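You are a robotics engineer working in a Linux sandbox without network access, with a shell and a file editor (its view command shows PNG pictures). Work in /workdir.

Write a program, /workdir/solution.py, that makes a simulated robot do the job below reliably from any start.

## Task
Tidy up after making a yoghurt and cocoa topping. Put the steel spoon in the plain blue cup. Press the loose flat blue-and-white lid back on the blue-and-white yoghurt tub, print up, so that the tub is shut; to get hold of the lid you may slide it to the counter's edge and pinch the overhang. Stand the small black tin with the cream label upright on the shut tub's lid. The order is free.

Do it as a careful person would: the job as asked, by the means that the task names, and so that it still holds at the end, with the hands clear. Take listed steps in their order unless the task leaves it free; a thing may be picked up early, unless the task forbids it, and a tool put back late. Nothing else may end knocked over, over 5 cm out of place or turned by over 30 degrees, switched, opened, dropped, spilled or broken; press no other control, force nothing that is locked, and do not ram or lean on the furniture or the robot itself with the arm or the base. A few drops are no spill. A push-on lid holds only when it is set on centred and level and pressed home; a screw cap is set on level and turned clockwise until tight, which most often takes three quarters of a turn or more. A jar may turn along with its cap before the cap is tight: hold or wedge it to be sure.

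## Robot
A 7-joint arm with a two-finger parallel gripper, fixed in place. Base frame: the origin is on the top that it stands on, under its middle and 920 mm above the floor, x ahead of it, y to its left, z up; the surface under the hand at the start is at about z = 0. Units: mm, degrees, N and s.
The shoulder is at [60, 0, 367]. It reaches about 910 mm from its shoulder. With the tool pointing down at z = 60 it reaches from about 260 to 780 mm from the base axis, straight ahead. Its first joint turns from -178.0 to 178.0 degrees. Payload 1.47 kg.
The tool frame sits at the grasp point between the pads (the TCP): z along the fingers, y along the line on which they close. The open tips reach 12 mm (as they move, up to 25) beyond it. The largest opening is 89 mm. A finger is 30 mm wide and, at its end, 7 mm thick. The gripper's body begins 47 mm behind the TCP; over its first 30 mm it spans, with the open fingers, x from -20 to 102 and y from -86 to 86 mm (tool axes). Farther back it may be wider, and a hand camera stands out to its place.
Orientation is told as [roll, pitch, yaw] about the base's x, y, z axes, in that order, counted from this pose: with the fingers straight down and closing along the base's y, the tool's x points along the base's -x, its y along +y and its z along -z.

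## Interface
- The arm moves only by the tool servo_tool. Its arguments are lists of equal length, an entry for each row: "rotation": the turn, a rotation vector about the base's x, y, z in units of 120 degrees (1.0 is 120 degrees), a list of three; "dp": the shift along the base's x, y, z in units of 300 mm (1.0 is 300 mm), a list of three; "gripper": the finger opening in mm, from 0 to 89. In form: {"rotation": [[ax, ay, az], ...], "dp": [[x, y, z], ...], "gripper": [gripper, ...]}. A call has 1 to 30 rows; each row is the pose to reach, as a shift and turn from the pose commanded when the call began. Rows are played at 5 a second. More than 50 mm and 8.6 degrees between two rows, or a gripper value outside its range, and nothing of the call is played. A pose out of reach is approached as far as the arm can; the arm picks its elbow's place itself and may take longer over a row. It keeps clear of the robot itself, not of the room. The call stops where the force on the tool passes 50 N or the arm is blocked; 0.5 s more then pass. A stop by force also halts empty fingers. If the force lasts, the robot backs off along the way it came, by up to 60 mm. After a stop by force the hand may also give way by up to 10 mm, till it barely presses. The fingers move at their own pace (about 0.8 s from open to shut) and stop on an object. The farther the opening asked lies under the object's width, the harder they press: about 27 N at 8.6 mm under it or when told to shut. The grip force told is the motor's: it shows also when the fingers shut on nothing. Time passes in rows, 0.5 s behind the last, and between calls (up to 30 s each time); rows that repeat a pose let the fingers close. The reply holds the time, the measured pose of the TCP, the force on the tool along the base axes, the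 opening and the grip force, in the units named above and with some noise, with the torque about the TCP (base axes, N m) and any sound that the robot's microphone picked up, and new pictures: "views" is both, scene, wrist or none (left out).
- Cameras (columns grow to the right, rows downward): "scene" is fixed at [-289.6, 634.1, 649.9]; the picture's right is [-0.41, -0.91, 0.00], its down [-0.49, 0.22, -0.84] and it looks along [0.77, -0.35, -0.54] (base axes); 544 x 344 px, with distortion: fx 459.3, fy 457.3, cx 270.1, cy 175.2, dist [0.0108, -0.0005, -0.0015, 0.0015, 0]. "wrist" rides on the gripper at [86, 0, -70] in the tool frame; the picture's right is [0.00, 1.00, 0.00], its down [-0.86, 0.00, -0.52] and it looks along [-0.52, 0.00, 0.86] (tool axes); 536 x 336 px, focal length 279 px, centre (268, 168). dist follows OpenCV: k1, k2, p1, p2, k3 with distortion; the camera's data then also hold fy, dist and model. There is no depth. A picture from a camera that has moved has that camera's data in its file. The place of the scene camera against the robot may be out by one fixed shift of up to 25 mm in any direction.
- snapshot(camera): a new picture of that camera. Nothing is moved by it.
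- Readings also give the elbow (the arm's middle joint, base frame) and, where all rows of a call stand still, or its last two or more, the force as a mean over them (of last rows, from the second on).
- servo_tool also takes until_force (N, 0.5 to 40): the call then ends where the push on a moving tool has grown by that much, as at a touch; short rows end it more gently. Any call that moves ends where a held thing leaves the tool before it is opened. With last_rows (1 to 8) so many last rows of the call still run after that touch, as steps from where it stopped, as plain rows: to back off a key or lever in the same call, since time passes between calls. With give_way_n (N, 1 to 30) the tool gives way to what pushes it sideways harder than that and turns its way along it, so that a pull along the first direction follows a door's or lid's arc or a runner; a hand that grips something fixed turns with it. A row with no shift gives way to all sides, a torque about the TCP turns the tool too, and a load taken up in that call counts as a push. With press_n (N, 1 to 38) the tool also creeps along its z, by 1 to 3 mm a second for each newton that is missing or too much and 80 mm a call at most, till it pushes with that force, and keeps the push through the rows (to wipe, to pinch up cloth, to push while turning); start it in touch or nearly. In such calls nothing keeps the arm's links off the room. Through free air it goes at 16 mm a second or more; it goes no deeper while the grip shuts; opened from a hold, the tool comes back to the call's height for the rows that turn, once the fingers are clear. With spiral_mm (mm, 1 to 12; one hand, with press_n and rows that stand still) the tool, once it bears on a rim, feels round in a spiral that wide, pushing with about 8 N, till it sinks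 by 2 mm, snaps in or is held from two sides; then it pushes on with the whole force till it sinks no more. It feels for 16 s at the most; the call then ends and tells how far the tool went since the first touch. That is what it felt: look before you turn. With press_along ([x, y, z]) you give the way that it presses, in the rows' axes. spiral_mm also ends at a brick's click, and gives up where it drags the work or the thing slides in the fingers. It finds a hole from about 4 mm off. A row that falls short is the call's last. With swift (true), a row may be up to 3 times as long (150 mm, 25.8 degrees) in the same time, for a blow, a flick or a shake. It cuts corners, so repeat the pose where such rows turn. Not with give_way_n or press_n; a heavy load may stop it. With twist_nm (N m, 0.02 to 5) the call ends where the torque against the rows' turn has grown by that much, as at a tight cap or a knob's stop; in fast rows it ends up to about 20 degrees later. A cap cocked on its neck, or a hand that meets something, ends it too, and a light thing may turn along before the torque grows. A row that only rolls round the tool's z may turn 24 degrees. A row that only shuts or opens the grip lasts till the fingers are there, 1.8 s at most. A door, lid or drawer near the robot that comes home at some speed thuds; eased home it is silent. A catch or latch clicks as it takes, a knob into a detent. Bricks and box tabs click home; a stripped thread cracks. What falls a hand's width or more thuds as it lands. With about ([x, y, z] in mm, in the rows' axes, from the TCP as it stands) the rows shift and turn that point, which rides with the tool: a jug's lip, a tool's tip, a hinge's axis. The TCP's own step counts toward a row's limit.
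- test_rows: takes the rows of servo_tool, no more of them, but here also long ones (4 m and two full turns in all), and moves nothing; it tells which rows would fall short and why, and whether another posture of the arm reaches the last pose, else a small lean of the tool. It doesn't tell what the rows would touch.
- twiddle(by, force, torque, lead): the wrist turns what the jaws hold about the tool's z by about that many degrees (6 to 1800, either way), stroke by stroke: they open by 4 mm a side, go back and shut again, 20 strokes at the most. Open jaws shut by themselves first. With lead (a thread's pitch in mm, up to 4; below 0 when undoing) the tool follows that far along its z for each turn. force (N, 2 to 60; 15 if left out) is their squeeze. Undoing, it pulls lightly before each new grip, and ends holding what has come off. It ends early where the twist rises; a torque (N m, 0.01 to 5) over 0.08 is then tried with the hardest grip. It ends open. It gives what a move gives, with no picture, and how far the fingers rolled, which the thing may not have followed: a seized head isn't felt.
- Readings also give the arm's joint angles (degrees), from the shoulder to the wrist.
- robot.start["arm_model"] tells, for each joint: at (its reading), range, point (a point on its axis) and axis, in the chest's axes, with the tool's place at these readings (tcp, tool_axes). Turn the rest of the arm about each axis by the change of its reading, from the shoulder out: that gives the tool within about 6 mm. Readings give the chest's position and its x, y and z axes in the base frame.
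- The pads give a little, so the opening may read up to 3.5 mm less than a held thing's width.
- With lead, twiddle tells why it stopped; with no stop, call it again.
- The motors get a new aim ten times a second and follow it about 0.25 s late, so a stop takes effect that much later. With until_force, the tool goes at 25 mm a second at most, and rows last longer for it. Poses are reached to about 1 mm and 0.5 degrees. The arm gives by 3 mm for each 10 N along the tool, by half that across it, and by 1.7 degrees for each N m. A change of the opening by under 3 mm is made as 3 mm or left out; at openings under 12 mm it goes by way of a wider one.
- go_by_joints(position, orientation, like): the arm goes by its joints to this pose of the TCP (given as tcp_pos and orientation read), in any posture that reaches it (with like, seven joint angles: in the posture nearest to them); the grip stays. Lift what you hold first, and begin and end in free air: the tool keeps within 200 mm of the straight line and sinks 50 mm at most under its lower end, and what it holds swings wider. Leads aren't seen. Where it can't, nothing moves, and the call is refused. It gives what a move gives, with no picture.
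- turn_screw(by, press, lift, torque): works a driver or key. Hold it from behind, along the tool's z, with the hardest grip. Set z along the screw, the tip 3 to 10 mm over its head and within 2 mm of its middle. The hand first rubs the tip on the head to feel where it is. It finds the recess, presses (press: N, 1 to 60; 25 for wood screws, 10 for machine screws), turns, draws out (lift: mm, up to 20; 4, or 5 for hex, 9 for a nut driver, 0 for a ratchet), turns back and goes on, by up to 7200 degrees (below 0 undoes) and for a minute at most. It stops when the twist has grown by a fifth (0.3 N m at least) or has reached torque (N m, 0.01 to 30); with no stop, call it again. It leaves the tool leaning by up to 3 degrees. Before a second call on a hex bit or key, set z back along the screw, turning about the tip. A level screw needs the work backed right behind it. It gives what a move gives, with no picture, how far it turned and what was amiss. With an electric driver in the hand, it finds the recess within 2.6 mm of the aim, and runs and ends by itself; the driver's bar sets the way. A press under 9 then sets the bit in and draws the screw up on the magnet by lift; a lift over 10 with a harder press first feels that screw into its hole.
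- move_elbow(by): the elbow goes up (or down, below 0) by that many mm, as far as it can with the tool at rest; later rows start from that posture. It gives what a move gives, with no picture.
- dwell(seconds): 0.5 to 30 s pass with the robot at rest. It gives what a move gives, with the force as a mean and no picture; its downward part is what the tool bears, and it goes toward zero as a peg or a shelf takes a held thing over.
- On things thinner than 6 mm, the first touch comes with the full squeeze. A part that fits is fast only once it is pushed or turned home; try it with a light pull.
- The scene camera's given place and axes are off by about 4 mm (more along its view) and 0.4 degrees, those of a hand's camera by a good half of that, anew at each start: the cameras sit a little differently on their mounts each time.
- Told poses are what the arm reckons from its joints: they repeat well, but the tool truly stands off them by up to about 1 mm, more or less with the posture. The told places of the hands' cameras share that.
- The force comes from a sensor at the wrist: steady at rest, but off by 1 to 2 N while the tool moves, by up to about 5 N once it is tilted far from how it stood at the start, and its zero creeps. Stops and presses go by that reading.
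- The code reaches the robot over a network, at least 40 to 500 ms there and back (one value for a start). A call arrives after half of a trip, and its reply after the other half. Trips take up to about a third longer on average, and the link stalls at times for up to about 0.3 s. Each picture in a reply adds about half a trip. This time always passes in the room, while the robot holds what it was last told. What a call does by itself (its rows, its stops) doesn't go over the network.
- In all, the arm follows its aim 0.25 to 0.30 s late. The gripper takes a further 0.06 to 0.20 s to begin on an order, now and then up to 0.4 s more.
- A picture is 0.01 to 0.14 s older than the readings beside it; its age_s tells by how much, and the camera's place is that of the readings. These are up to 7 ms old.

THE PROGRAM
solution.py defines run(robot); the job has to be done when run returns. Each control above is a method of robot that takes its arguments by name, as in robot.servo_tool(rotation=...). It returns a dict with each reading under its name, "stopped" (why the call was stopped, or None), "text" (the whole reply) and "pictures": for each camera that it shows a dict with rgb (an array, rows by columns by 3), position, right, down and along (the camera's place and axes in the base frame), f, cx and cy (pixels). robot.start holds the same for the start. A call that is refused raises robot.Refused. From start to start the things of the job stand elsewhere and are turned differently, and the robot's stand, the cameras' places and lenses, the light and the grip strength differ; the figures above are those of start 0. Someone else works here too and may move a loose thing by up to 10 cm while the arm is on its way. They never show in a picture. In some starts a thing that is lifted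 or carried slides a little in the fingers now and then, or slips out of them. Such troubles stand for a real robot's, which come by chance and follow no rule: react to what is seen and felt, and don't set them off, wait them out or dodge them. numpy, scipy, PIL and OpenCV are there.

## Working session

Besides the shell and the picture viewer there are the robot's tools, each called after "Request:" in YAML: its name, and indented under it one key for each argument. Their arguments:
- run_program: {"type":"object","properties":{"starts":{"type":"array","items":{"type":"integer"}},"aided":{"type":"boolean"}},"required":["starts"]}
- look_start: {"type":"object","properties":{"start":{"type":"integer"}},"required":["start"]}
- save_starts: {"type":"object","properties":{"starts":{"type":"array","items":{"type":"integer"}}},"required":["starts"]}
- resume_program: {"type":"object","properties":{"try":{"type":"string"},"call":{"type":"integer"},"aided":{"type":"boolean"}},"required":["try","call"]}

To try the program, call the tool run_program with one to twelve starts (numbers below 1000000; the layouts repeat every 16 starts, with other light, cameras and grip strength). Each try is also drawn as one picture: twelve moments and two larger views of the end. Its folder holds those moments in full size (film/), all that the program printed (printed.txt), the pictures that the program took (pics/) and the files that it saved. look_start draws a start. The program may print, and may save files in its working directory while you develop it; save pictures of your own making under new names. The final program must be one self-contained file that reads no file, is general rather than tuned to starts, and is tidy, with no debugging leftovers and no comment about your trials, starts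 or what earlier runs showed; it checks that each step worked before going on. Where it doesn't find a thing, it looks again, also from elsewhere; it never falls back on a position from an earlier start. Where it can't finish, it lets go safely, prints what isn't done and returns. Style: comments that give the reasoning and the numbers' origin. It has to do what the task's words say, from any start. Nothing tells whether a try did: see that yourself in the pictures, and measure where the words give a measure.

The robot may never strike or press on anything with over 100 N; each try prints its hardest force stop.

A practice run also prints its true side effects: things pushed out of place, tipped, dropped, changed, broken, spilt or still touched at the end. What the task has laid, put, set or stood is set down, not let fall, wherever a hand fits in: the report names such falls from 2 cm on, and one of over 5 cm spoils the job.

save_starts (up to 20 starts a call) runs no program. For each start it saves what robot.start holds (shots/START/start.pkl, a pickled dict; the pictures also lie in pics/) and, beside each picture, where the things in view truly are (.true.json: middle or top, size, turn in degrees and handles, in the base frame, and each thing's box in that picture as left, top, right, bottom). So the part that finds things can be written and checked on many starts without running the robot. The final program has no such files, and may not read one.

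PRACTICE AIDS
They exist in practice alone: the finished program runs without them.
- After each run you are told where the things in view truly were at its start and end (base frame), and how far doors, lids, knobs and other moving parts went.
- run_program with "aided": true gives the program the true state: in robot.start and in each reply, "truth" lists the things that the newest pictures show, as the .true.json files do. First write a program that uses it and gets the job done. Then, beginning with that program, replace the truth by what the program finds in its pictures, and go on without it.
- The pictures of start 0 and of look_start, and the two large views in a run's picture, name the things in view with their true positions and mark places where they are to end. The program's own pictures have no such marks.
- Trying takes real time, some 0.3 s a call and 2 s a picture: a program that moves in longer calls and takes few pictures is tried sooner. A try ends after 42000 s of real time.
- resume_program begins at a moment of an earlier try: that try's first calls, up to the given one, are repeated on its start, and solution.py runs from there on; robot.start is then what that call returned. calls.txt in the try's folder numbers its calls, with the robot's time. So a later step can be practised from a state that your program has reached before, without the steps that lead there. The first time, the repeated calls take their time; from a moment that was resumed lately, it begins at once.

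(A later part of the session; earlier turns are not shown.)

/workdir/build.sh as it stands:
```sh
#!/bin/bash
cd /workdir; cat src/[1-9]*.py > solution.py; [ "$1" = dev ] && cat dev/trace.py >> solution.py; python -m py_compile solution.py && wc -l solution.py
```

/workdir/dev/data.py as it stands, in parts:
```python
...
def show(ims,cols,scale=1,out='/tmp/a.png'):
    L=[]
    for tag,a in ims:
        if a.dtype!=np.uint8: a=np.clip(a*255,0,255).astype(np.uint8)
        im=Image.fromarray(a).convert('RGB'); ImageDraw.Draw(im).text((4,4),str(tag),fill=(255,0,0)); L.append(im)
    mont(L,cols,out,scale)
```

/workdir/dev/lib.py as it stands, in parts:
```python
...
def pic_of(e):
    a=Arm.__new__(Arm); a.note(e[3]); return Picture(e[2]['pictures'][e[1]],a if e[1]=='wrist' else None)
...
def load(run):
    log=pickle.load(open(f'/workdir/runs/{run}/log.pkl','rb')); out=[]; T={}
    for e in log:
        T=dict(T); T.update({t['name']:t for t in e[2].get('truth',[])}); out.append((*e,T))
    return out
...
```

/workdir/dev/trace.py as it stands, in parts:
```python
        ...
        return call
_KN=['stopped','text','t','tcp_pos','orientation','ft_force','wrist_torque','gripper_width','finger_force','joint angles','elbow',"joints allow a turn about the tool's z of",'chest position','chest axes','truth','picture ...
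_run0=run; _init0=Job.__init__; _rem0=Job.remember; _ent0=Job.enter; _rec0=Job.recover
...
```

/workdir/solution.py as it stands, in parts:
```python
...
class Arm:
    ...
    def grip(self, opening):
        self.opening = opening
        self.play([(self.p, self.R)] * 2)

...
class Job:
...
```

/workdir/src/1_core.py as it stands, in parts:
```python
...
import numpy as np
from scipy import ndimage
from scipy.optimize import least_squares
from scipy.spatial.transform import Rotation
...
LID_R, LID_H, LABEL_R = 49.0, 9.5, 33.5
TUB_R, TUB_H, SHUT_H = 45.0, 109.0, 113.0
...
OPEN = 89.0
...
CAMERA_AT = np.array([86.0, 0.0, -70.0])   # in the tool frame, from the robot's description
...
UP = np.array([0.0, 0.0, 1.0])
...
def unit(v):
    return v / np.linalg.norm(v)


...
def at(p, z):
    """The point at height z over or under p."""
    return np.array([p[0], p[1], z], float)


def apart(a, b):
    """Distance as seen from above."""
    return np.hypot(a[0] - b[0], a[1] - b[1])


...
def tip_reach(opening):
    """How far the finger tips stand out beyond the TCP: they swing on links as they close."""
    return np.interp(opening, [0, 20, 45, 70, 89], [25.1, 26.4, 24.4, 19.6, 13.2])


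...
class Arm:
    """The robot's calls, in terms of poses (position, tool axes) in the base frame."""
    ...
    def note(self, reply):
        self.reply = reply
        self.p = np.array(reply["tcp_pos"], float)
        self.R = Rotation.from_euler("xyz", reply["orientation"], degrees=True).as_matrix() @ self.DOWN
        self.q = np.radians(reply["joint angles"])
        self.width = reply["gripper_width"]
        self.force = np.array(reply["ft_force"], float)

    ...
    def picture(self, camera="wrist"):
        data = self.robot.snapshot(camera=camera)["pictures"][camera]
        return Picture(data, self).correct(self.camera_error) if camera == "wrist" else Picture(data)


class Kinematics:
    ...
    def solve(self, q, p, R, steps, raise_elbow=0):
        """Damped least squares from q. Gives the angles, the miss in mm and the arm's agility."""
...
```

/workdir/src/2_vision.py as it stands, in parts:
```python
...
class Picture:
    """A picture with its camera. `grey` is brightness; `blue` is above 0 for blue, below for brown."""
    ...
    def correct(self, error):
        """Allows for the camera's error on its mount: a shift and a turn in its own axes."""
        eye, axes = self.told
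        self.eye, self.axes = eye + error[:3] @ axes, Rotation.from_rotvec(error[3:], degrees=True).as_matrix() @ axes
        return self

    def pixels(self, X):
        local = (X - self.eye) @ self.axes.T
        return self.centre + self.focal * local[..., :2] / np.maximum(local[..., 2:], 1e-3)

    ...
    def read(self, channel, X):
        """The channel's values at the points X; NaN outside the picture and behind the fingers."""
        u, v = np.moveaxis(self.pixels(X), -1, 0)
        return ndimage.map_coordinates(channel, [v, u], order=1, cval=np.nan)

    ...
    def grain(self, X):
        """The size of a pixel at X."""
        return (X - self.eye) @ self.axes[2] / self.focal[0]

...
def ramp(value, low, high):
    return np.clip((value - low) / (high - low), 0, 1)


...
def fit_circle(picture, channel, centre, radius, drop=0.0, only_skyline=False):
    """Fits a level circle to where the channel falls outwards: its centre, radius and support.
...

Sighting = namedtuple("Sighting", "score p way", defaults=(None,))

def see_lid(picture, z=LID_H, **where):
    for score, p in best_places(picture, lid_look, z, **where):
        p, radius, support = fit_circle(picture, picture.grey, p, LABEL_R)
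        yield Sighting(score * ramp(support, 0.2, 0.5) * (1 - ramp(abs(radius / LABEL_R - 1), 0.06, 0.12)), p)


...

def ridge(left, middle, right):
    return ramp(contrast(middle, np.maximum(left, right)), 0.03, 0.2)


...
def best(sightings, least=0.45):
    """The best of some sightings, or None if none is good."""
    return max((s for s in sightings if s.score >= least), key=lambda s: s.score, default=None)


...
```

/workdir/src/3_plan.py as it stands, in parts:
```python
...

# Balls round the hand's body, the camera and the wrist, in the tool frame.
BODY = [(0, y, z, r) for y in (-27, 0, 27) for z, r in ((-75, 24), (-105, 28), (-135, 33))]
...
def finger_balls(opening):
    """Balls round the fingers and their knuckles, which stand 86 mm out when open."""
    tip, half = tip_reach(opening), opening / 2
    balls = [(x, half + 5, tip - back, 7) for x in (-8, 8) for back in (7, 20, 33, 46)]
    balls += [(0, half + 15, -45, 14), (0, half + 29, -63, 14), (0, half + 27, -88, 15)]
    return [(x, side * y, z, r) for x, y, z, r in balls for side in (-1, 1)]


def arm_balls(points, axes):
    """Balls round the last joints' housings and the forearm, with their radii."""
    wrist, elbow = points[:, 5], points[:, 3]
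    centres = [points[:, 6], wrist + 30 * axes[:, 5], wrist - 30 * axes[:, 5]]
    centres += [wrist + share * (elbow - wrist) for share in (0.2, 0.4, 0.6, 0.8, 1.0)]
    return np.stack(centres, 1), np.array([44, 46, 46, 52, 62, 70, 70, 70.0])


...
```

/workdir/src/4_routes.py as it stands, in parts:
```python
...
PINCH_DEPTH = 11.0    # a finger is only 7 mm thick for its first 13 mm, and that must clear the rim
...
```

View /tmp/a.png

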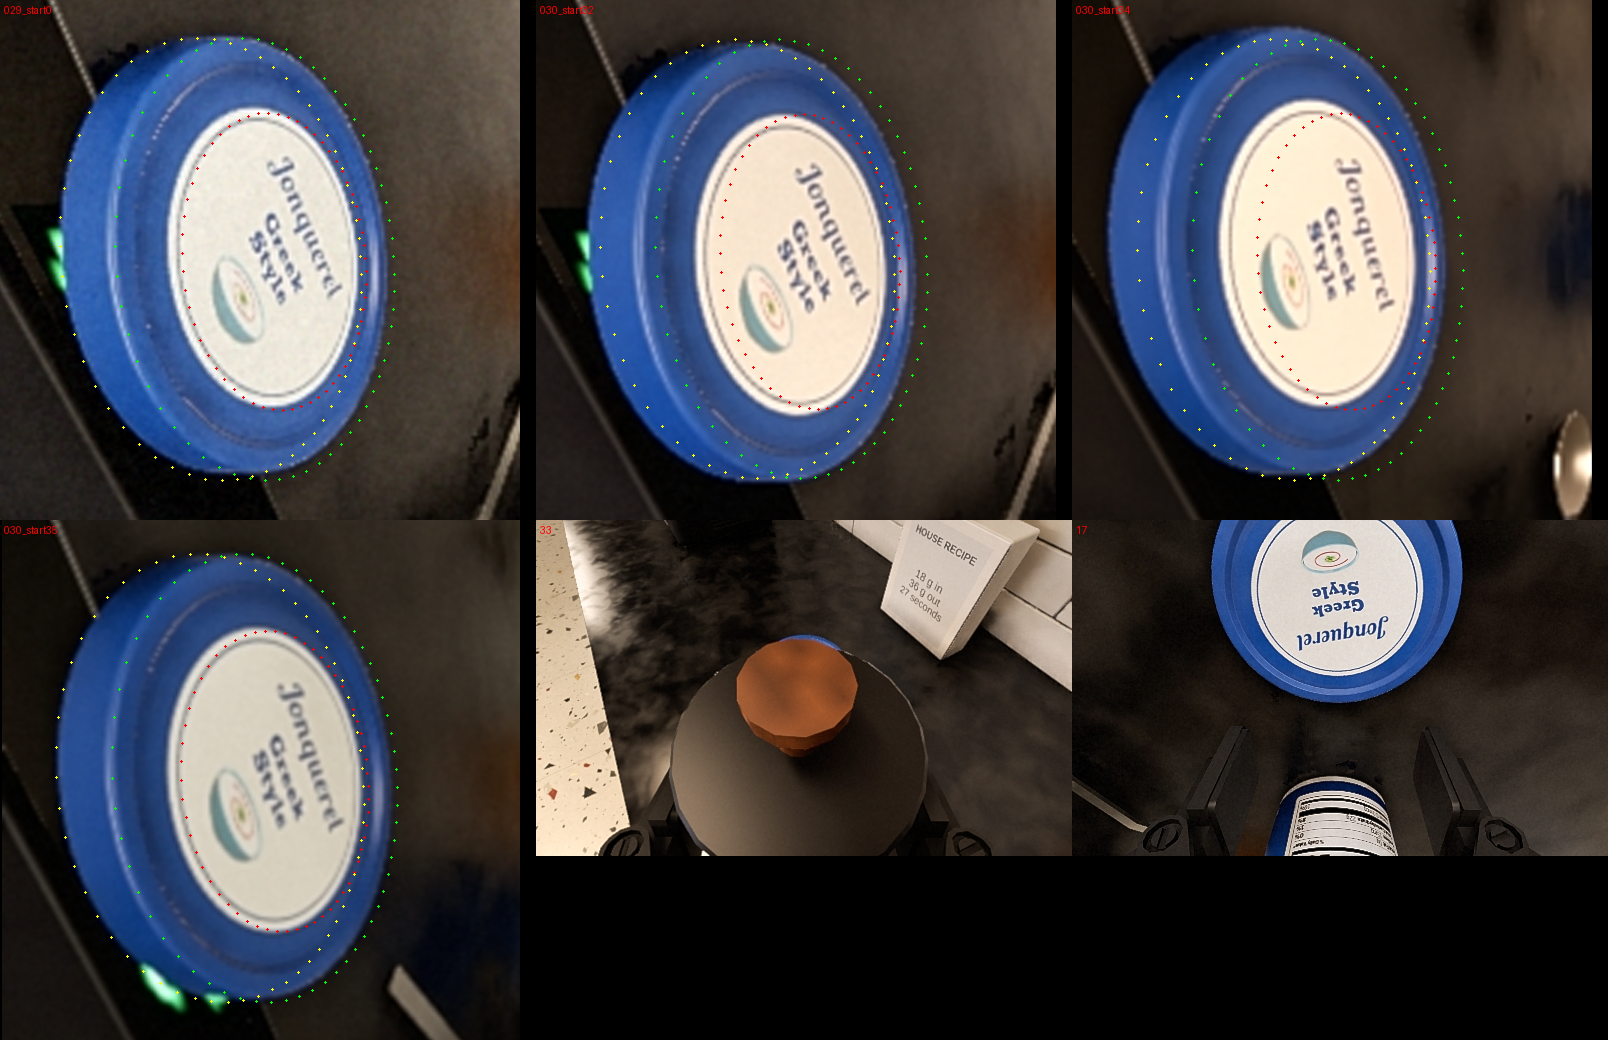

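```bash
cd /workdir && python - <<'E'
exec(open('/workdir/dev/lib.py').read())
np.set_printoptions(suppress=True,linewidth=200)
for run in ('029_start0','030_start32','030_start34','030_start35'):
    L=load(run); obs=[]
    for i,e in enumerate(L):
        if e[1]!='wrist' or 'lid' not in e[5]: continue
        t=e[5]['lid']
        if t['tilt'] or t['centre'][2] not in(5,108,109) or i>30: continue
        if not any(k in e[0] for k in('calib','glance','find')): continue
        z=9.5 if t['centre'][2]==5 else t['centre'][2]+5
        pic=pic_of(e); c=at(t['centre'],z); s=best(see_lid(pic,z=z,near=c,within=30),0.8)
        if s: obs.append((i,e,pic,c,pic.pixels(s.p),fit_circle(pic,pic.grey,s.p,33.5)[1]))
    keys=sorted({tuple(o[3]) for o in obs})
    def f(x): return np.concatenate([(o[2].correct(x[:6]).pixels(o[3]+[*x[7+2*keys.index(tuple(o[3])):][:2],x[6]])-o[4])/0.4 for o in obs]+[x[:7]/[3,3,5,.3,.3,.3,1.5],x[7:]/0.3])
    r=least_squares(f,np.zeros(7+2*len(keys)))
    print(run,'own',L[-1][4].round(2),'truthfit',r.x[:7].round(2))
    for k,o in enumerate(obs): print('  ',o[0],o[1][0][:30],o[4].round(),(r.fun[2*k:2*k+2]*0.4).round(1),'r %.2f'%o[5],'dist %.0f'%np.linalg.norm(o[3]-o[2].eye),'pose diff',(np.array(o[1][3]['tcp_pos'])+o[2].told[1].T@np.zeros(3)-0).round(0), (o[2].told[0]-(np.array(o[1][3]['tcp_pos'])+Rotation.from_euler('xyz',o[1][3]['orientation'],degrees=True).as_matrix()@Arm.DOWN@CAMERA_AT)).round(1))
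E
```

```text
029_start0 own [ 2.13 -0.85 -0.89  0.12  0.2  -0.41] truthfit [ 2.2  -0.97  0.92  0.19  0.24 -0.31 -2.1 ]
   9 20 calibrate<get_bearings [356. 166.] [ 0.  -0.6] r 33.75 dist 429 pose diff [262. 416. 316.] [ 1.2 -0.6 -0.3]
   10 22 calibrate<get_bearings [266. 166.] [-0.2 -0.1] r 33.30 dist 220 pose diff [357. 504. 126.] [ 0.8 -0.4 -0.2]
   11 24 calibrate<get_bearings [180. 168.] [-0.1 -0.5] r 33.55 dist 430 pose diff [452. 593. 315.] [ 1.  -0.5 -0.5]
   12 28 calibrate<get_bearings [355. 167.] [0.1 0.6] r 33.79 dist 429 pose diff [310. 665. 316.] [ 0.2 -0.2 -0.5]
   13 30 calibrate<get_bearings [266. 168.] [ 0.4 -0.1] r 33.36 dist 219 pose diff [294. 536. 125.] [ 0.   0.  -0.2]
   14 32 calibrate<get_bearings [179. 168.] [ 0.4 -0.3] r 33.56 dist 431 pose diff [278. 408. 316.] [-0.1  0.1  0.4]
   15 34 view<find<shut_tub [268. 167.] [0.1 0.2] r 33.65 dist 409 pose diff [293. 531. 316.] [ 0.1 -0.6 -1.1]
   16 39 glance<close_in<push_lid<sh [266. 103.] [ 0.1 -0.1] r 33.28 dist 205 pose diff [351. 532. 135.] [ 1.1 -0.1 -0. ]
   17 49 view<find<shut_tub [269. 167.] [-0.2 -0.6] r 33.61 dist 410 pose diff [295. 502. 316.] [ 0.8 -0.3 -0.4]
   18 51 view<find<shut_tub [198. 331.] [-0.4  0.2] r 33.56 dist 488 pose diff [469. 649. 315.] [ 0.1 -0.6  0.3]
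   19 56 glance<close_in<cover_tub<s [ 95. 145.] [-0.3  0.3] r 32.67 dist 224 pose diff [169. 531. 125.] [ 0.3 -0.4 -0.4]
   22 79 view<find<stow_spoon [179. 168.] [-0.1 -0. ] r 33.49 dist 430 pose diff [240. 402. 315.] [ 0.4 -0.3 -0.3]
   23 84 glance<close_in<stow_spoon [152. 212.] [-0.   0.3] r 33.33 dist 326 pose diff [370. 401. 170.] [ 0.3 -0.3 -0.2]
   24 95 view<find<shut_tub [266. 167.] [-0.1  0.3] r 33.66 dist 410 pose diff [236. 526. 316.] [ 0.3 -0.3 -0.3]
   25 97 view<find<shut_tub [197. 329.] [-0.4 -0.1] r 33.60 dist 487 pose diff [468. 648. 316.] [ 0.5 -0.6 -0.2]
   26 102 glance<close_in<cover_tub< [ 94. 147.] [ 0.3 -0.3] r 32.58 dist 224 pose diff [170. 532. 125.] [ 0.3 -0.3 -0.2]
   29 125 view<find<stow_spoon [117. 183.] [0.1 0.3] r 33.57 dist 467 pose diff [238. 312. 316.] [ 0.7 -0.3 -0.6]
   30 130 glance<close_in<stow_spoon [ 43. 134.] [0.3 0.4] r 33.34 dist 325 pose diff [361. 350. 170.] [ 0.3 -0.1  0.1]
030_start32 own [ 2.1  -2.46 -1.12  0.23  0.19  0.16] truthfit [ 1.84 -2.68  1.5   0.25  0.16  0.11 -2.73]
   9 20 calibrate<get_bearings [358. 166.] [ 0.1 -0.1] r 33.79 dist 428 pose diff [260. 413. 315.] [-0.2 -1.1 -0.5]
   10 22 calibrate<get_bearings [267. 169.] [ 0.3 -0.2] r 33.34 dist 219 pose diff [356. 504. 125.] [-0.3 -1.2 -0. ]
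   11 24 calibrate<get_bearings [181. 166.] [0.1 0.1] r 33.62 dist 428 pose diff [450. 591. 316.] [-0.  -1.3 -0.6]
   12 28 calibrate<get_bearings [355. 168.] [-0.2  0. ] r 33.81 dist 427 pose diff [308. 664. 316.] [-0.8 -0.7 -0.5]
   13 30 calibrate<get_bearings [264. 168.] [-0.   0.4] r 33.32 dist 218 pose diff [292. 535. 126.] [-0.9 -0.5 -0.6]
   14 32 calibrate<get_bearings [178. 167.] [-0.1  0.2] r 33.58 dist 429 pose diff [276. 406. 315.] [-0.8 -0.6 -0.5]
   15 34 view<find<shut_tub [267. 168.] [-0.2 -0. ] r 33.65 dist 408 pose diff [292. 530. 315.] [-1.2 -1.1 -0.4]
   16 39 glance<close_in<push_lid<sh [268. 107.] [-0.   0.4] r 33.43 dist 205 pose diff [350. 531. 136.] [-0.2 -0.7 -0.4]
   18 50 view<find<shut_tub [269. 168.] [0.  0.1] r 33.66 dist 408 pose diff [293. 502. 316.] [-0.1 -1.2 -0.5]
   19 52 view<find<shut_tub [197. 329.] [0.4 0.2] r 33.58 dist 486 pose diff [466. 647. 315.] [-0.6 -1.2 -0.5]
   20 57 glance<cover_tub<shut_tub [ 94. 145.] [-0.  -0.5] r 32.55 dist 225 pose diff [168. 530. 124.] [-0.7 -0.9 -0.2]
   27 83 view<find<shut_tub [268. 167.] [-0.3 -0.3] r 33.55 dist 304 pose diff [466. 646. 316.] [-0.6 -1.  -0.6]
   28 97 view<find<stand_tin [128. 176.] [-0.1 -0.1] r 33.29 dist 343 pose diff [581. 553. 316.] [-1.  -0.8 -0.7]
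030_start34 own [-0.4  -2.03  1.95  0.01  0.05 -0.2 ] truthfit [-0.75 -1.78  6.74  0.07 -0.06  0.09 -3.05]
   9 20 calibrate<get_bearings [358. 168.] [-0.1  0.2] r 34.16 dist 424 pose diff [ 557. -220.  316.] [ 0.4 -0.2 -0.5]
   10 22 calibrate<get_bearings [270. 169.] [-0.2  0.1] r 34.00 dist 213 pose diff [ 602. -342.  126.] [ 0.2 -0.4 -0.5]
   11 24 calibrate<get_bearings [181. 169.] [-0.8 -0.6] r 33.97 dist 424 pose diff [ 647. -464.  315.] [ 0.7 -0.1  0.7]
   12 28 calibrate<get_bearings [357. 167.] [0.4 0.1] r 34.19 dist 424 pose diff [ 758. -268.  316.] [ 1.1  0.4 -0.7]
   13 30 calibrate<get_bearings [269. 167.] [ 0.5 -0.8] r 34.07 dist 213 pose diff [ 630. -290.  126.] [ 1.3  0.1 -0.2]
   15 34 view<find<shut_tub [269. 167.] [ 0.1 -0.2] r 34.08 dist 403 pose diff [ 618. -295.  316.] [ 0.4  0.2 -0.4]
   16 39 glance<close_in<push_lid<sh [267. 105.] [-0.6 -0.1] r 34.04 dist 199 pose diff [ 639. -350.  135.] [ 0.9 -0.1 -0.1]
   18 50 view<find<shut_tub [269. 168.] [-0.3  0.4] r 34.12 dist 403 pose diff [ 607. -290.  316.] [ 0.6 -0.2 -0.6]
   19 52 view<find<shut_tub [190. 304.] [-0.1 -0.2] r 34.26 dist 465 pose diff [ 703. -455.  316.] [0.3 0.1 0.3]
   20 57 glance<cover_tub<shut_tub [ 93. 148.] [0.1 0.2] r 32.95 dist 221 pose diff [ 640. -165.  126.] [ 0.2  0.3 -0.7]
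   27 83 view<find<shut_tub [269. 169.] [0.5 0.7] r 34.07 dist 299 pose diff [ 702. -453.  316.] [ 0.5 -0.1 -0.4]
   28 97 view<find<stand_tin [103. 195.] [0.3 0.2] r 33.99 dist 350 pose diff [ 592. -589.  315.] [ 0.5  0.1 -0.1]
030_start35 own [ 2.52  0.8   3.1   0.18 -0.03  0.36] truthfit [ 2.57  0.62  4.28  0.24 -0.02  0.34 -1.39]
   9 20 calibrate<get_bearings [356. 167.] [-0.  0.] r 34.27 dist 425 pose diff [496. 136. 316.] [ 0.5 -0.5 -0.3]
   10 22 calibrate<get_bearings [269. 170.] [-0.3  0.1] r 34.02 dist 216 pose diff [624. 128. 126.] [ 0.6 -0.4 -0.4]
   11 24 calibrate<get_bearings [178. 167.] [ 0.2 -0.4] r 34.23 dist 427 pose diff [755. 119. 316.] [ 0.6 -0.5 -0.4]
   12 28 calibrate<get_bearings [354. 165.] [ 0.  -0.4] r 34.31 dist 426 pose diff [710. 272. 316.] [ 0.6  0.7 -0.8]
   13 30 calibrate<get_bearings [266. 159.] [ 0.4 -0.2] r 34.08 dist 216 pose diff [605. 196. 125.] [0.8 1.  0. ]
   14 32 calibrate<get_bearings [178. 163.] [0.  0.2] r 34.17 dist 427 pose diff [501. 119. 316.] [ 0.4  0.4 -0.5]
   15 34 view<find<shut_tub [269. 169.] [-0.  0.] r 34.23 dist 406 pose diff [608. 188. 316.] [-0.   0.2 -0.2]
   16 39 glance<close_in<push_lid<sh [264. 101.] [-0.1 -0.2] r 33.82 dist 201 pose diff [643. 148. 134.] [ 0.7 -0.2  0.2]
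   18 50 view<find<shut_tub [266. 166.] [-0.4  0. ] r 34.16 dist 406 pose diff [581. 168. 316.] [ 0.6 -0.4 -0.3]
   19 52 view<find<shut_tub [231. 323.] [0.  0.2] r 33.98 dist 470 pose diff [787. 208. 316.] [ 0.2 -0.1 -0.7]
   20 57 glance<cover_tub<shut_tub [ 93. 142.] [0.1 0. ] r 32.46 dist 223 pose diff [514. 278. 125.] [-0.2 -0.  -0.5]
   27 83 view<find<shut_tub [266. 165.] [0.1 0.6] r 34.08 dist 301 pose diff [784. 206. 315.] [ 0.1  0.1 -0.3]
```

```bash
cd /workdir && ls runs/030_start33/film | head -20; cat > /tmp/s.py <<'E'
import pickle, numpy as np
def run(robot):
    out=[robot.snapshot(camera='scene')]
    r=robot.servo_tool(rotation=[[0,0,0]],dp=[[0,0,0]],gripper=[70])
    pickle.dump((out,r,robot.start),open('log.pkl','wb'))
E
cp /tmp/s.py solution.py; sed -n 40,44p runs/030_start33/calls.txt | cut -c1-200
```

```text
00_0s.png
01_13s.png
02_38s.png
03_56s.png
04_74s.png
05_90s.png
06_104s.png
07_127s.png
08_142s.png
09_169s.png
10_189s.png
11_213s.png
40 73.6 s servo_tool
41 73.8 s snapshot
42 76.8 s servo_tool
43 77.7 s servo_tool
44 79.2 s servo_tool
```

Request:
resume_program:
  try: "030_start33"
  call: 42
  aided: true

```text
start 33: the program ran to its end; ended at 78 s after 2 calls; force stops 0; side effects: yoghurt tub is still touched; picture: runs/031_start33/film.png
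truly, at the start (base frame, mm): cupping spoon middle [422.0, 371.0, 7.0], turned 27.0 degrees; bean cup middle [612.0, 502.0, 43.0], turned 25.0 degrees; dairy tub middle [470.0, 505.0, 55.0], turned 0.0 degrees; cocoa tin middle [750.0, 419.0, 43.0], turned 58.0 degrees; lid middle [330.0, 533.0, 5.0], turned -90.0 degrees
truly, at the end (base frame, mm): cupping spoon middle [422.0, 371.0, 7.0], turned 27.0 degrees; bean cup middle [612.0, 502.0, 43.0], turned 25.0 degrees; dairy tub middle [470.0, 505.0, 55.0], turned 0.0 degrees; cocoa tin middle [750.0, 419.0, 43.0], turned 58.0 degrees; lid middle [330.0, 533.0, 5.0], turned -90.0 degrees; cocoa tin lid middle [750.0, 419.0, 100.0], turned 58.0 degrees; recipe block middle [750.0, 730.0, 95.0], turned -90.0 degrees; coffee box middle [750.0, 303.0, 85.0], turned -98.0 degrees
truly, parts that move: kettle switch turns from 0 (shut) to 14 (open) degrees: -0 at the start, -0 to -0 on the way, -0 at the end
```

```bash
cd /workdir && python - <<'E'
exec(open('/workdir/dev/lib.py').read())
out,r,st=pickle.load(open('runs/031_start33/log.pkl','rb'))
d=out[0]['pictures']['scene']; pic=Picture(d); a=Arm.__new__(Arm); a.note(r)
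S=6; rgb=cv2.undistort(np.array(d['rgb']),np.array([[d['f'],0,d['cx']],[0,d['fy'],d['cy']],[0,0,1]]),np.array(d['dist'],float))
im=cv2.resize((255*(rgb/255)**0.55).astype(np.uint8),None,fx=S,fy=S,interpolation=cv2.INTER_CUBIC); im0=im.copy()
for b in BODY+finger_balls(70):
    X=a.p+a.R@np.array(b[:3],float); u,v=pic.pixels(X); cv2.circle(im,(int((u+.5)*S),int((v+.5)*S)),int(b[3]/pic.grain(X)*S),(255,0,0),1)
u,v=(pic.pixels(a.p+130*UP)*S).astype(int)
show([('',x[v-420:v+480,u-400:u+400]) for x in (im0,im)],2)
print(a.p,np.degrees(a.q))
E
ls *.py dev; grep -n "body\|BODY" -i dev/*.py | head
```

```text
[386.7 522.   27.2] [  56.1   54.     2.2   88.1   -3.2   37.7 -109.9]
mont.py
solution.py

dev:
base0.py
cam.py
data.py
ev1.py
ev2.py
ev3.py
ev4.py
kin0.py
layouts.py
lib.py
showlog.py
t1.py
t2.py
tr.sh
trace.py
```

View /tmp/a.png

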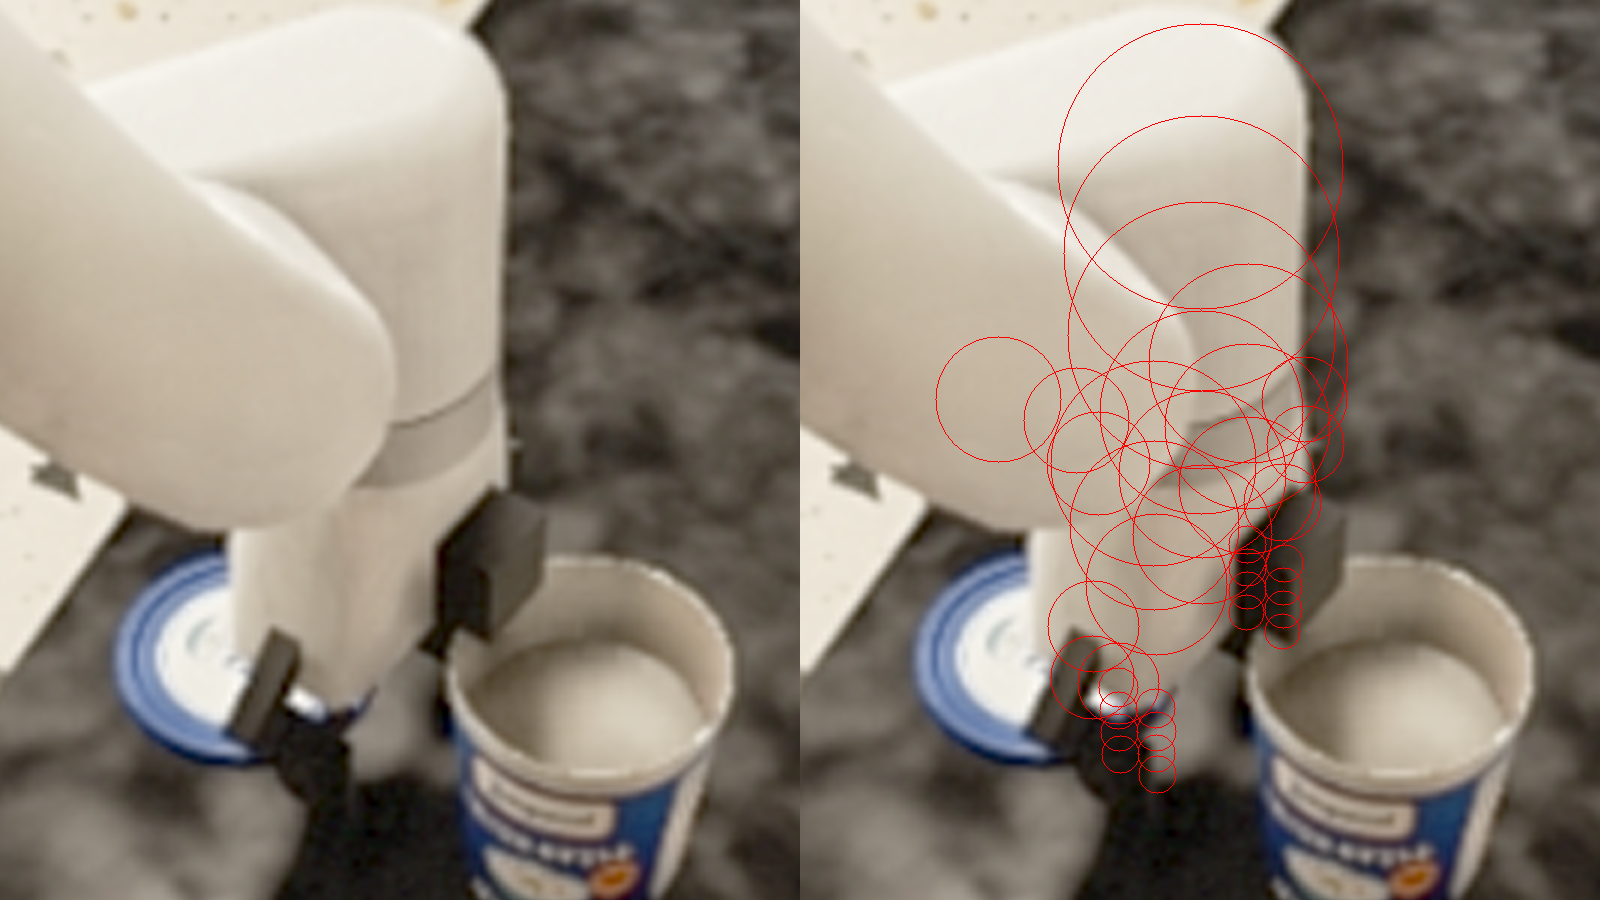

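```bash
cd /workdir && ./build.sh && cat >> solution.py <<'E'
def run(robot):
    import pickle
    job=Job(robot); a=job.arm; out=[]
    pic=Picture(robot.start['pictures']['scene']); right,down,along=pic.axes
    p=pic.eye+470*along+110*down
    for op in (89,10):
      a.grip(op)
      for roll in (0,90,180,270):
        z=down; x=np.cos(np.radians(roll))*right+np.sin(np.radians(roll))*along; R=np.column_stack([x,np.cross(z,x),z])
        try: a.note(robot.go_by_joints(position=p.tolist(),orientation=Rotation.from_matrix(R@a.DOWN).as_euler('xyz',degrees=True).tolist()))
        except robot.Refused as e: print(roll,str(e)[:100]); continue
        out.append((op,roll,robot.snapshot(camera='scene'),a.reply))
    pickle.dump(out,open('log.pkl','wb'))
E
```

```text
1259 solution.py
```

Request:
run_program:
  starts: [0]
  aided: true

```text
start 0: the program ran to its end; ended at 35 s after 18 calls; force stops 0; side effects: none; picture: runs/032_start0/film.png
truly, at the start (base frame, mm): cupping spoon middle [341.0, 403.0, 7.0], turned 175.0 degrees; bean cup middle [405.0, 171.0, 43.0], turned 25.0 degrees; dairy tub middle [487.0, 679.0, 55.0], turned -76.0 degrees; cocoa tin middle [606.0, 583.0, 43.0], turned 169.0 degrees; lid middle [330.0, 532.0, 5.0], turned -90.0 degrees; kettle lid middle [616.0, 96.0, 215.0], turned to -0.0 degrees (shut 0.0, open 82.0); kettle middle [625.0, 69.0, 114.0], turned -70.0 degrees; cocoa tin lid middle [606.0, 583.0, 100.0], turned 169.0 degrees; coffee box middle [750.0, 302.0, 85.0], turned -98.0 degrees; kettle base middle [614.0, 99.0, 12.0], turned -70.0 degrees
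truly, at the end (base frame, mm): cupping spoon middle [341.0, 403.0, 7.0], turned 175.0 degrees; bean cup middle [405.0, 171.0, 43.0], turned 25.0 degrees; dairy tub middle [487.0, 679.0, 55.0], turned -76.0 degrees; cocoa tin middle [606.0, 583.0, 43.0], turned 169.0 degrees; lid middle [330.0, 532.0, 5.0], turned -90.0 degrees
truly, parts that move: kettle lid turns from 0 (shut) to 82 (open) degrees: -0 at the start, -0 to -0 on the way, -0 at the end
```

```bash
cd /workdir && cat > dev/hand.py <<'E'
exec(open('/workdir/dev/lib.py').read())
out=pickle.load(open('/workdir/runs/032_start0/log.pkl','rb')); ims=[]
for op,roll,s,r in out:
    if (op,roll) not in eval(sys.argv[1]): continue
    d=s['pictures']['scene']; pic=Picture(d); a=Arm.__new__(Arm); a.note(r)
    rgb=cv2.undistort(np.array(d['rgb']),np.array([[d['f'],0,d['cx']],[0,d['fy'],d['cy']],[0,0,1]]),np.array(d['dist'],float))
    ax=0 if roll%180==0 else 1; S=2
    U,Z=np.meshgrid(np.arange(-130,130,1/S),np.arange(-300,40,1/S))
    px=pic.pixels(a.p+U[...,None]*a.R[:,ax]+Z[...,None]*a.R[:,2]).astype(np.float32)
    im=cv2.remap((255*(rgb/255)**0.7).astype(np.uint8),px[...,0],px[...,1],cv2.INTER_CUBIC)
    for u in range(-120,130,20): cv2.line(im,((u+130)*S,0),((u+130)*S,680),(0,255,0) if u==0 else (0,120,255),1) if u%40==0 else 0; cv2.putText(im,str(u),((u+130)*S-10,30),0,0.35,(255,0,0))
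    for z in range(-280,40,40): cv2.line(im,(0,(z+300)*S),(520,(z+300)*S),(0,120,255),1); cv2.putText(im,str(z),(0,(z+300)*S),0,0.4,(255,0,0))
    if len(sys.argv)>2:
      for b in BODY+finger_balls(op): cv2.circle(im,(int((b[ax]+130)*S),int((b[2]+300)*S)),int(b[3]*S),(255,0,0),1)
    ims.append((f'op{op} roll{roll} '+'xy'[ax],im))
show(ims,3)
E
python dev/hand.py "[(89,0),(89,90),(89,180),(89,270),(10,0),(10,90)]"
```

```text
(no output)
```

View /tmp/a.png

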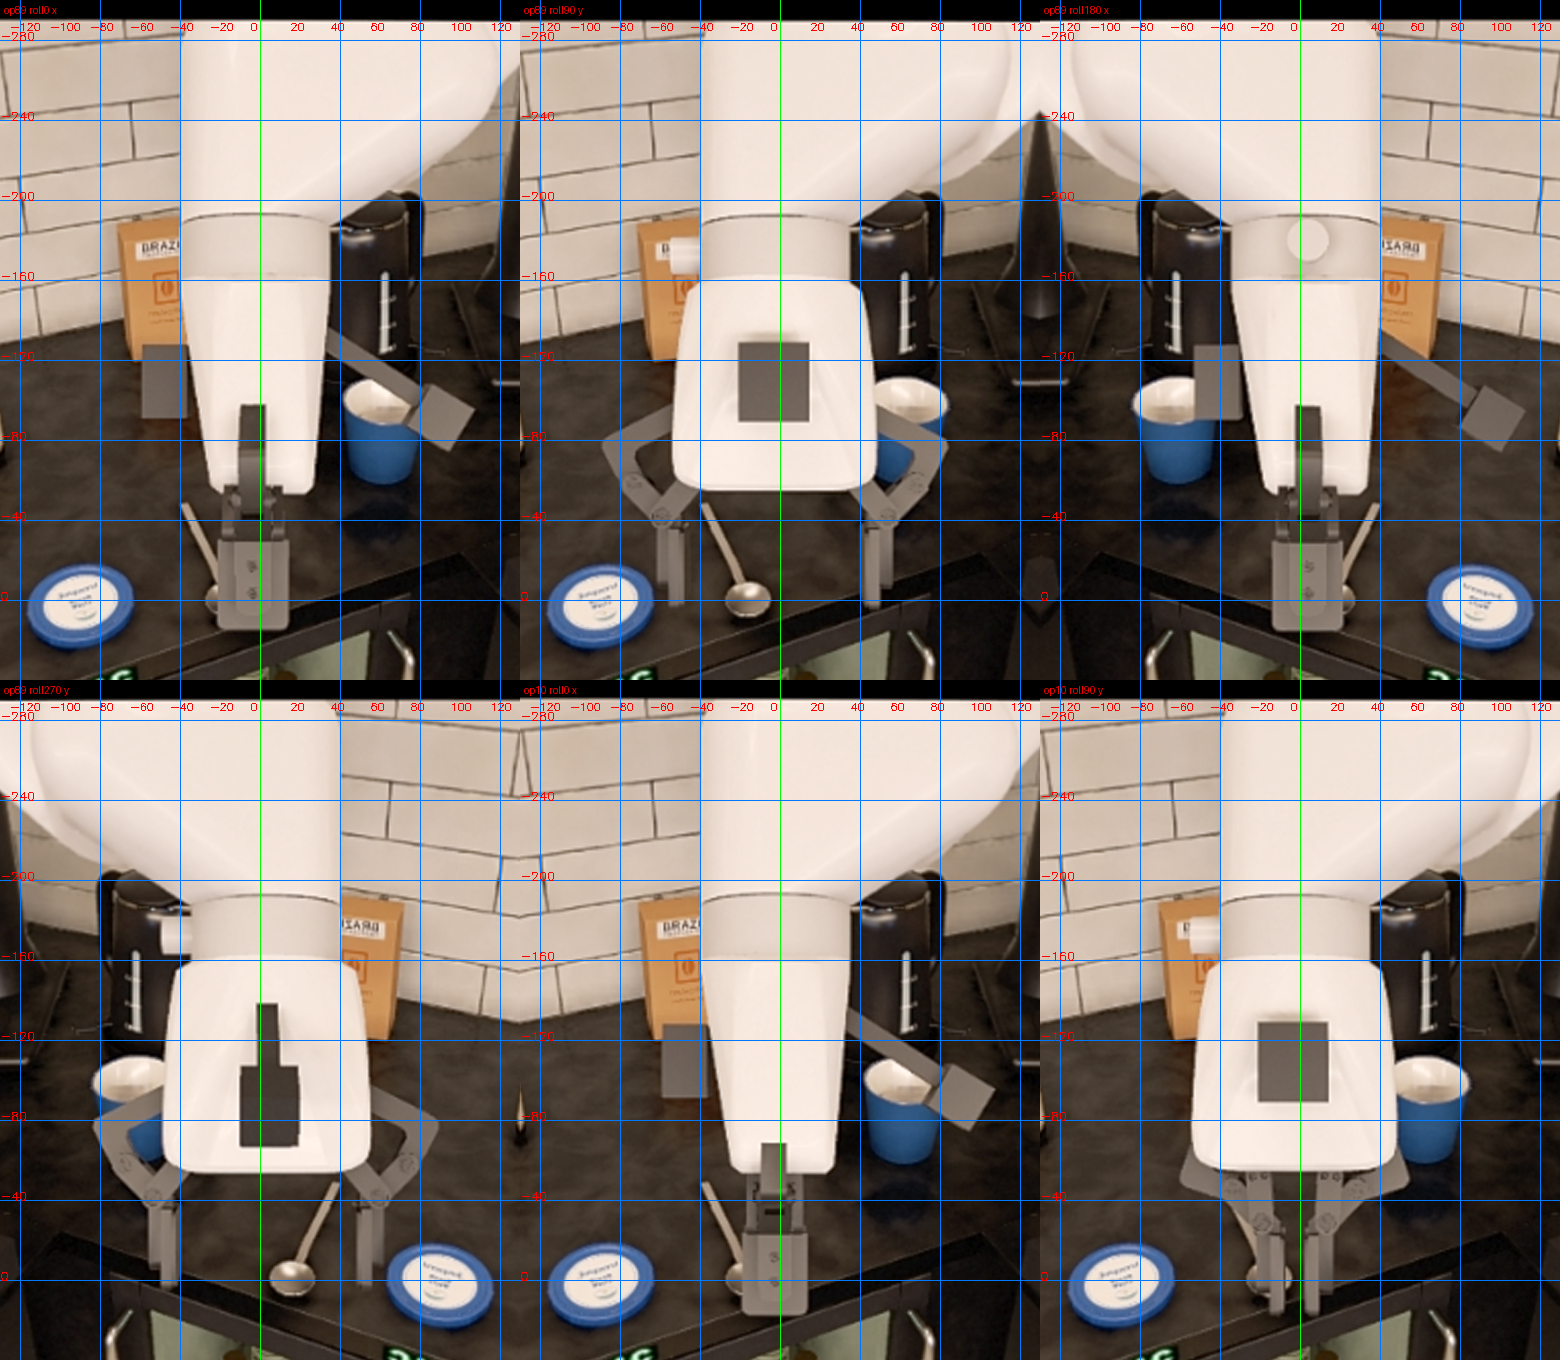

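```bash
cd /workdir && python - <<'E'
p='src/3_plan.py'; s=open(p).read()
a=s.index("# Balls round the hand's body"); b=s.index("def arm_balls")
s=s[:a]+'''# Balls (x, y, z, radius) round the hand in the tool frame, as measured on it: its body, the camera
# with its strut, the box on its back and the wrist with its plug.
BODY = [(0, side * y, z, r) for y, z, r in ((29, -68, 25), (24, -100, 30), (18, -132, 34)) for side in (-1, 0, 1)]
BODY += [(93, 0, -83, 21), (58, 0, -108, 12)] + [(-43, y, z, 18) for y in (-7, 7) for z in (-95, -107)]
BODY += [(0, -42, -163, 13)] + [(0, 0, z, 41) for z in (-170, -205, -240)]


def finger_balls(opening):
    """Balls round the fingers and their knuckles, which swing out and back as they open."""
    tip, half = tip_reach(opening), opening / 2
    knuckle = [np.interp(opening, [0, 50, OPEN], track) for track in ([43, 63, 74], [-46, -55, -68])]
    balls = [(x, half + 5, tip - back, 7) for x in (-8, 8) for back in (7, 20, 33, 46)]
    balls += [(0, half + 18, tip - 58, 13), (0, *knuckle, 13)]
    return [(x, side * y, z, r) for x, y, z, r in balls for side in (-1, 1)]


'''+s[b:]
open(p,'w').write(s)
E
python - <<'E'
exec(open('/workdir/dev/lib.py').read())
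TF={'030_start32':[1.84,-2.68,1.5,.25,.16,.11],'030_start34':[-.75,-1.78,6.74,.07,-.06,.09],'030_start35':[2.57,.62,4.28,.24,-.02,.34]}
ims=[]
for run in TF:
    L=load(run)
    for i in (24,25):
        e=L[i]; pic=pic_of(e).correct(np.array(TF[run])); c=at(e[5]['dairy tub']['centre'],0)
        u=at(c-pic.eye,0); d=np.linalg.norm(u); u/=d; rgb=np.array(e[2]['pictures']['wrist']['rgb']); row=[]
        for side in (1,-1):
            n=-u*42/d+side*np.cross(UP,u)*np.sqrt(1-(42/d)**2)
            r,z=np.meshgrid(np.arange(30,54,1/6),np.arange(115,0,-1/4))
            px=pic.pixels(c+r[...,None]*n+z[...,None]*UP).astype(np.float32)
            im=cv2.remap(rgb,px[...,0],px[...,1],cv2.INTER_CUBIC)
            for rr in (35,40,45): im[::4,(rr-30)*6]=(255,0,0)
            for zz in (20,40,60,80,100): im[(115-zz)*4,::4]=(0,255,0)
            ims.append((f'{run[-2:]} {i} {side}',im))
show(ims,12,0.95)
E
```

```text
(no output)
```

View /tmp/a.png

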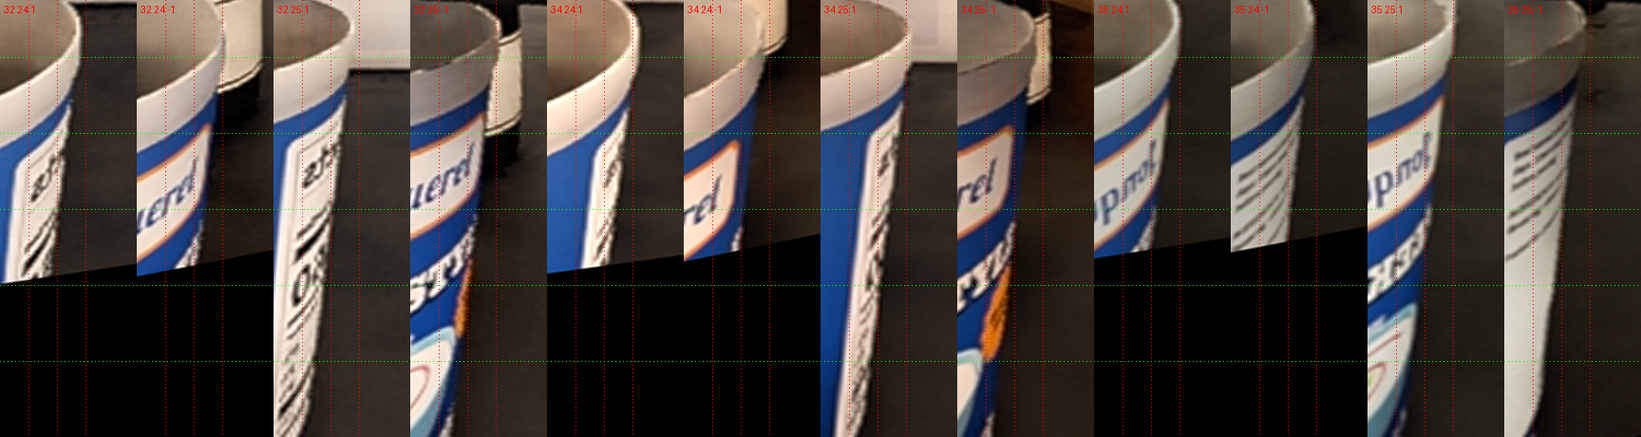

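```bash
cd /workdir && python - <<'E'
p='src/2_vision.py'; s=open(p).read()
s=s.replace('''Sighting = namedtuple(''','''def fit_outline(picture, centre, axis, heights, radii):
    """The centre of a round body seen from the side, from where its two sides show; or None.

    A side is the outermost line along which the colour changes: print and things behind it
    change the colour only here and there.
    """
    steps = np.arange(-8, 8.1, 0.25)
    for _ in range(2):
        ahead = np.cross(axis, np.cross(centre - picture.eye, axis))
        sine = np.mean(radii) / np.linalg.norm(ahead)
        normals = [side * np.sqrt(1 - sine ** 2) * np.cross(axis, unit(ahead)) - sine * unit(ahead) for side in (1, -1)]
        found = []
        for normal in normals:
            X = centre + np.outer(heights, axis)[:, None] + np.add.outer(radii, steps)[..., None] * normal
            change = np.hypot(*(ndimage.gaussian_filter1d(picture.read(channel, X), 2.0, order=1, mode="nearest")
                                for channel in (np.sqrt(picture.grey), picture.blue / 2)))
            change = np.nan_to_num(np.nanmedian(change, 0))
            peaks = signal.find_peaks(change, height=max(0.4 * change.max(), 0.006), prominence=0.2 * change.max())[0]
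            if not len(peaks):
                return None
            weight = np.maximum(change - 0.6 * change[peaks[-1]], 0) * (np.abs(steps - steps[peaks[-1]]) < 1)
            found.append(weight @ steps / weight.sum())
        centre = centre + np.linalg.solve([*normals, axis], [*found, 0])
    return centre


Sighting = namedtuple(''')
s=s.replace('''def ridge(left''','''def see_tub_from_side(picture, near):
    """The tub's wall tapers from a radius of 45 at the rim to 36 at the foot."""
    heights = np.arange(-60.0, -6, 2)
    return fit_outline(picture, near, UP, heights, TUB_R + 0.082 * heights)


def see_held_lid(picture, p, R, held):
    """Where the pinched lid sits in the tool frame, and by how many degrees it droops; or None.

    The camera sees it edge on, as a blue strip that starts between the finger tips.
    """
    droops = np.arange(-10, 24, 0.5)
    normals = Rotation.from_rotvec(np.outer(droops * np.sign(R[2, 1]), [1, 0, 0]), degrees=True).apply([0, 1, 0])
    pivot = np.array([0, 0, tip_reach(LID_H) - PINCH_DEPTH])
    middles = pivot + [held[0], 0, 0] + (held[2] - pivot[2]) * np.cross([1, 0, 0], normals)
    far_end = middles + [30, 0, 0] + 24 * np.cross([1, 0, 0], normals)
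    X = far_end[:, None] + np.arange(-4, 4.1)[:, None] * normals[:, None]
    blue = np.nan_to_num(ramp(picture.read(picture.blue, p + X @ R.T), 0.08, 0.25)).mean(1)
    if blue.max() < 0.8:
        return None
    k = int(round(np.average(np.arange(len(droops)), weights=blue ** 4)))
    centre = fit_outline(picture, p + R @ middles[k], R @ normals[k], np.arange(-2.5, 2.6), np.full(6, LID_R))
    return None if centre is None else ((centre - p) @ R, droops[k])


def ridge(left''')
open(p,'w').write(s)
p='src/1_core.py'; s=open(p).read()
s=s.replace("from scipy import ndimage\n","from scipy import ndimage, signal\n")
open(p,'w').write(s)
E
cat > dev/ev5.py <<'E'
exec(open('/workdir/dev/lib.py').read())
np.set_printoptions(suppress=True,linewidth=200)
TF={'029_start0':[2.2,-.97,.92,.19,.24,-.31],'030_start32':[1.84,-2.68,1.5,.25,.16,.11],'030_start34':[-.75,-1.78,6.74,.07,-.06,.09],'030_start35':[2.57,.62,4.28,.24,-.02,.34]}
for run in sys.argv[1:] or TF:
    for i,e in enumerate(load(run)):
        if 'cover_tub' not in e[0] or not 8<e[3]['gripper_width']<12: continue
        a=Arm.__new__(Arm); a.note(e[3]); pic=Picture(e[2]['pictures']['wrist']).correct(np.array(TF.get(run,e[4])))
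        held=np.array([0,0,LID_R-PINCH_DEPTH+tip_reach(LID_H)]); h=see_held_lid(pic,a.p,a.R,held)
        tl=np.array(e[5]['lid']['centre']); tt=at(e[5]['dairy tub']['centre'],TUB_H)
        s=f'{run} {i} z {a.p[2]:.0f} truth held {((tl-a.p)@a.R).round(1)} tilt {e[5]["lid"]["tilt"]-np.degrees(np.arcsin(-a.R[2,2])):.0f} '
        if h: s+=f'held {h[0].round(1)} droop {h[1]} err {((a.p+a.R@h[0]-tl)@a.R).round(1)}'
        if apart(tl,tt)<130:
            t=see_tub_from_side(pic,tt+[1,-1,0]); s+=f' tub err {None if t is None else ((t-tt)@a.R).round(1)}'
        print(s)
E
python dev/ev5.py
```

```text
029_start0 20 z 214 truth held [-2.7  0.7 67.4] tilt 1 held [ 5.4 -0.4 62.7] droop 0.5 err [ 8.1 -1.1 -4.7] tub err [-0.1  0.  -0. ]
029_start0 27 z 215 truth held [-2.4  0.8 67.3] tilt 1 held [ 5.6 -0.4 63.2] droop 0.5 err [ 8.  -1.2 -4.1] tub err [-0.4 -0.   0.4]
029_start0 34 z 215 truth held [-3.3 -2.  67.8] tilt 3 held [ 5.3 -2.1 63.4] droop 2.5 err [ 8.6 -0.2 -4.4] tub err [-0.2  0.   0.3]
029_start0 42 z 214 truth held [-3.2 -8.3 66.9] tilt 10 held [-5.5 -6.5 71.5] droop 6.5 err [-2.3  1.8  4.6] tub err [-0.2 -0.   0.5]
030_start32 23 z 5 truth held [ 0.8  0.1 64.4] tilt 0 held [-1.7 -1.8 66.2] droop 2.0 err [-2.5 -1.9  1.8]
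030_start32 24 z 185 truth held [ 1.1 -8.2 63.9] tilt 10 held [-2.6 -7.4 67.5] droop 8.0 err [-3.7  0.8  3.7] tub err [-0.8 -0.  -0.2]
030_start32 25 z 146 truth held [ 1.3 -7.3 64.1] tilt 10 held [ 6.  -6.5 61. ] droop 8.0 err [ 4.7  0.8 -3.1] tub err [-0.9  0.   0. ]
030_start34 23 z 4 truth held [-1.2  1.1 64.5] tilt 1 held [-1.4 -0.5 66.5] droop 0.5 err [-0.2 -1.6  2. ]
030_start34 24 z 185 truth held [-2.1  1.  64. ] tilt 1 held [-2.9 -0.5 68.2] droop 0.5 err [-0.8 -1.4  4.2] tub err [ 1.   0.  -0.2]
030_start34 25 z 147 truth held [-2.   0.6 64. ] tilt -0 held [ 7.3 -0.3 47.3] droop 0.5 err [  9.4  -0.9 -16.7] tub err [ 1. -0. -0.]
030_start35 23 z 5 truth held [-1.2  0.9 63.6] tilt 1 held [ 1.1 -0.3 50.9] droop 0.5 err [  2.3  -1.2 -12.6]
030_start35 24 z 185 truth held [-1.3 -1.1 63.3] tilt 1 held [-3.8 -0.9 67.6] droop 1.0 err [-2.6  0.2  4.3] tub err [-0.5 -0.   1.2]
030_start35 25 z 146 truth held [-1.6 -0.1 63.7] tilt -0 held [-4.4 -0.5 67.6] droop 0.5 err [-2.8 -0.3  3.9] tub err [-0.5  0.2  1.4]
```

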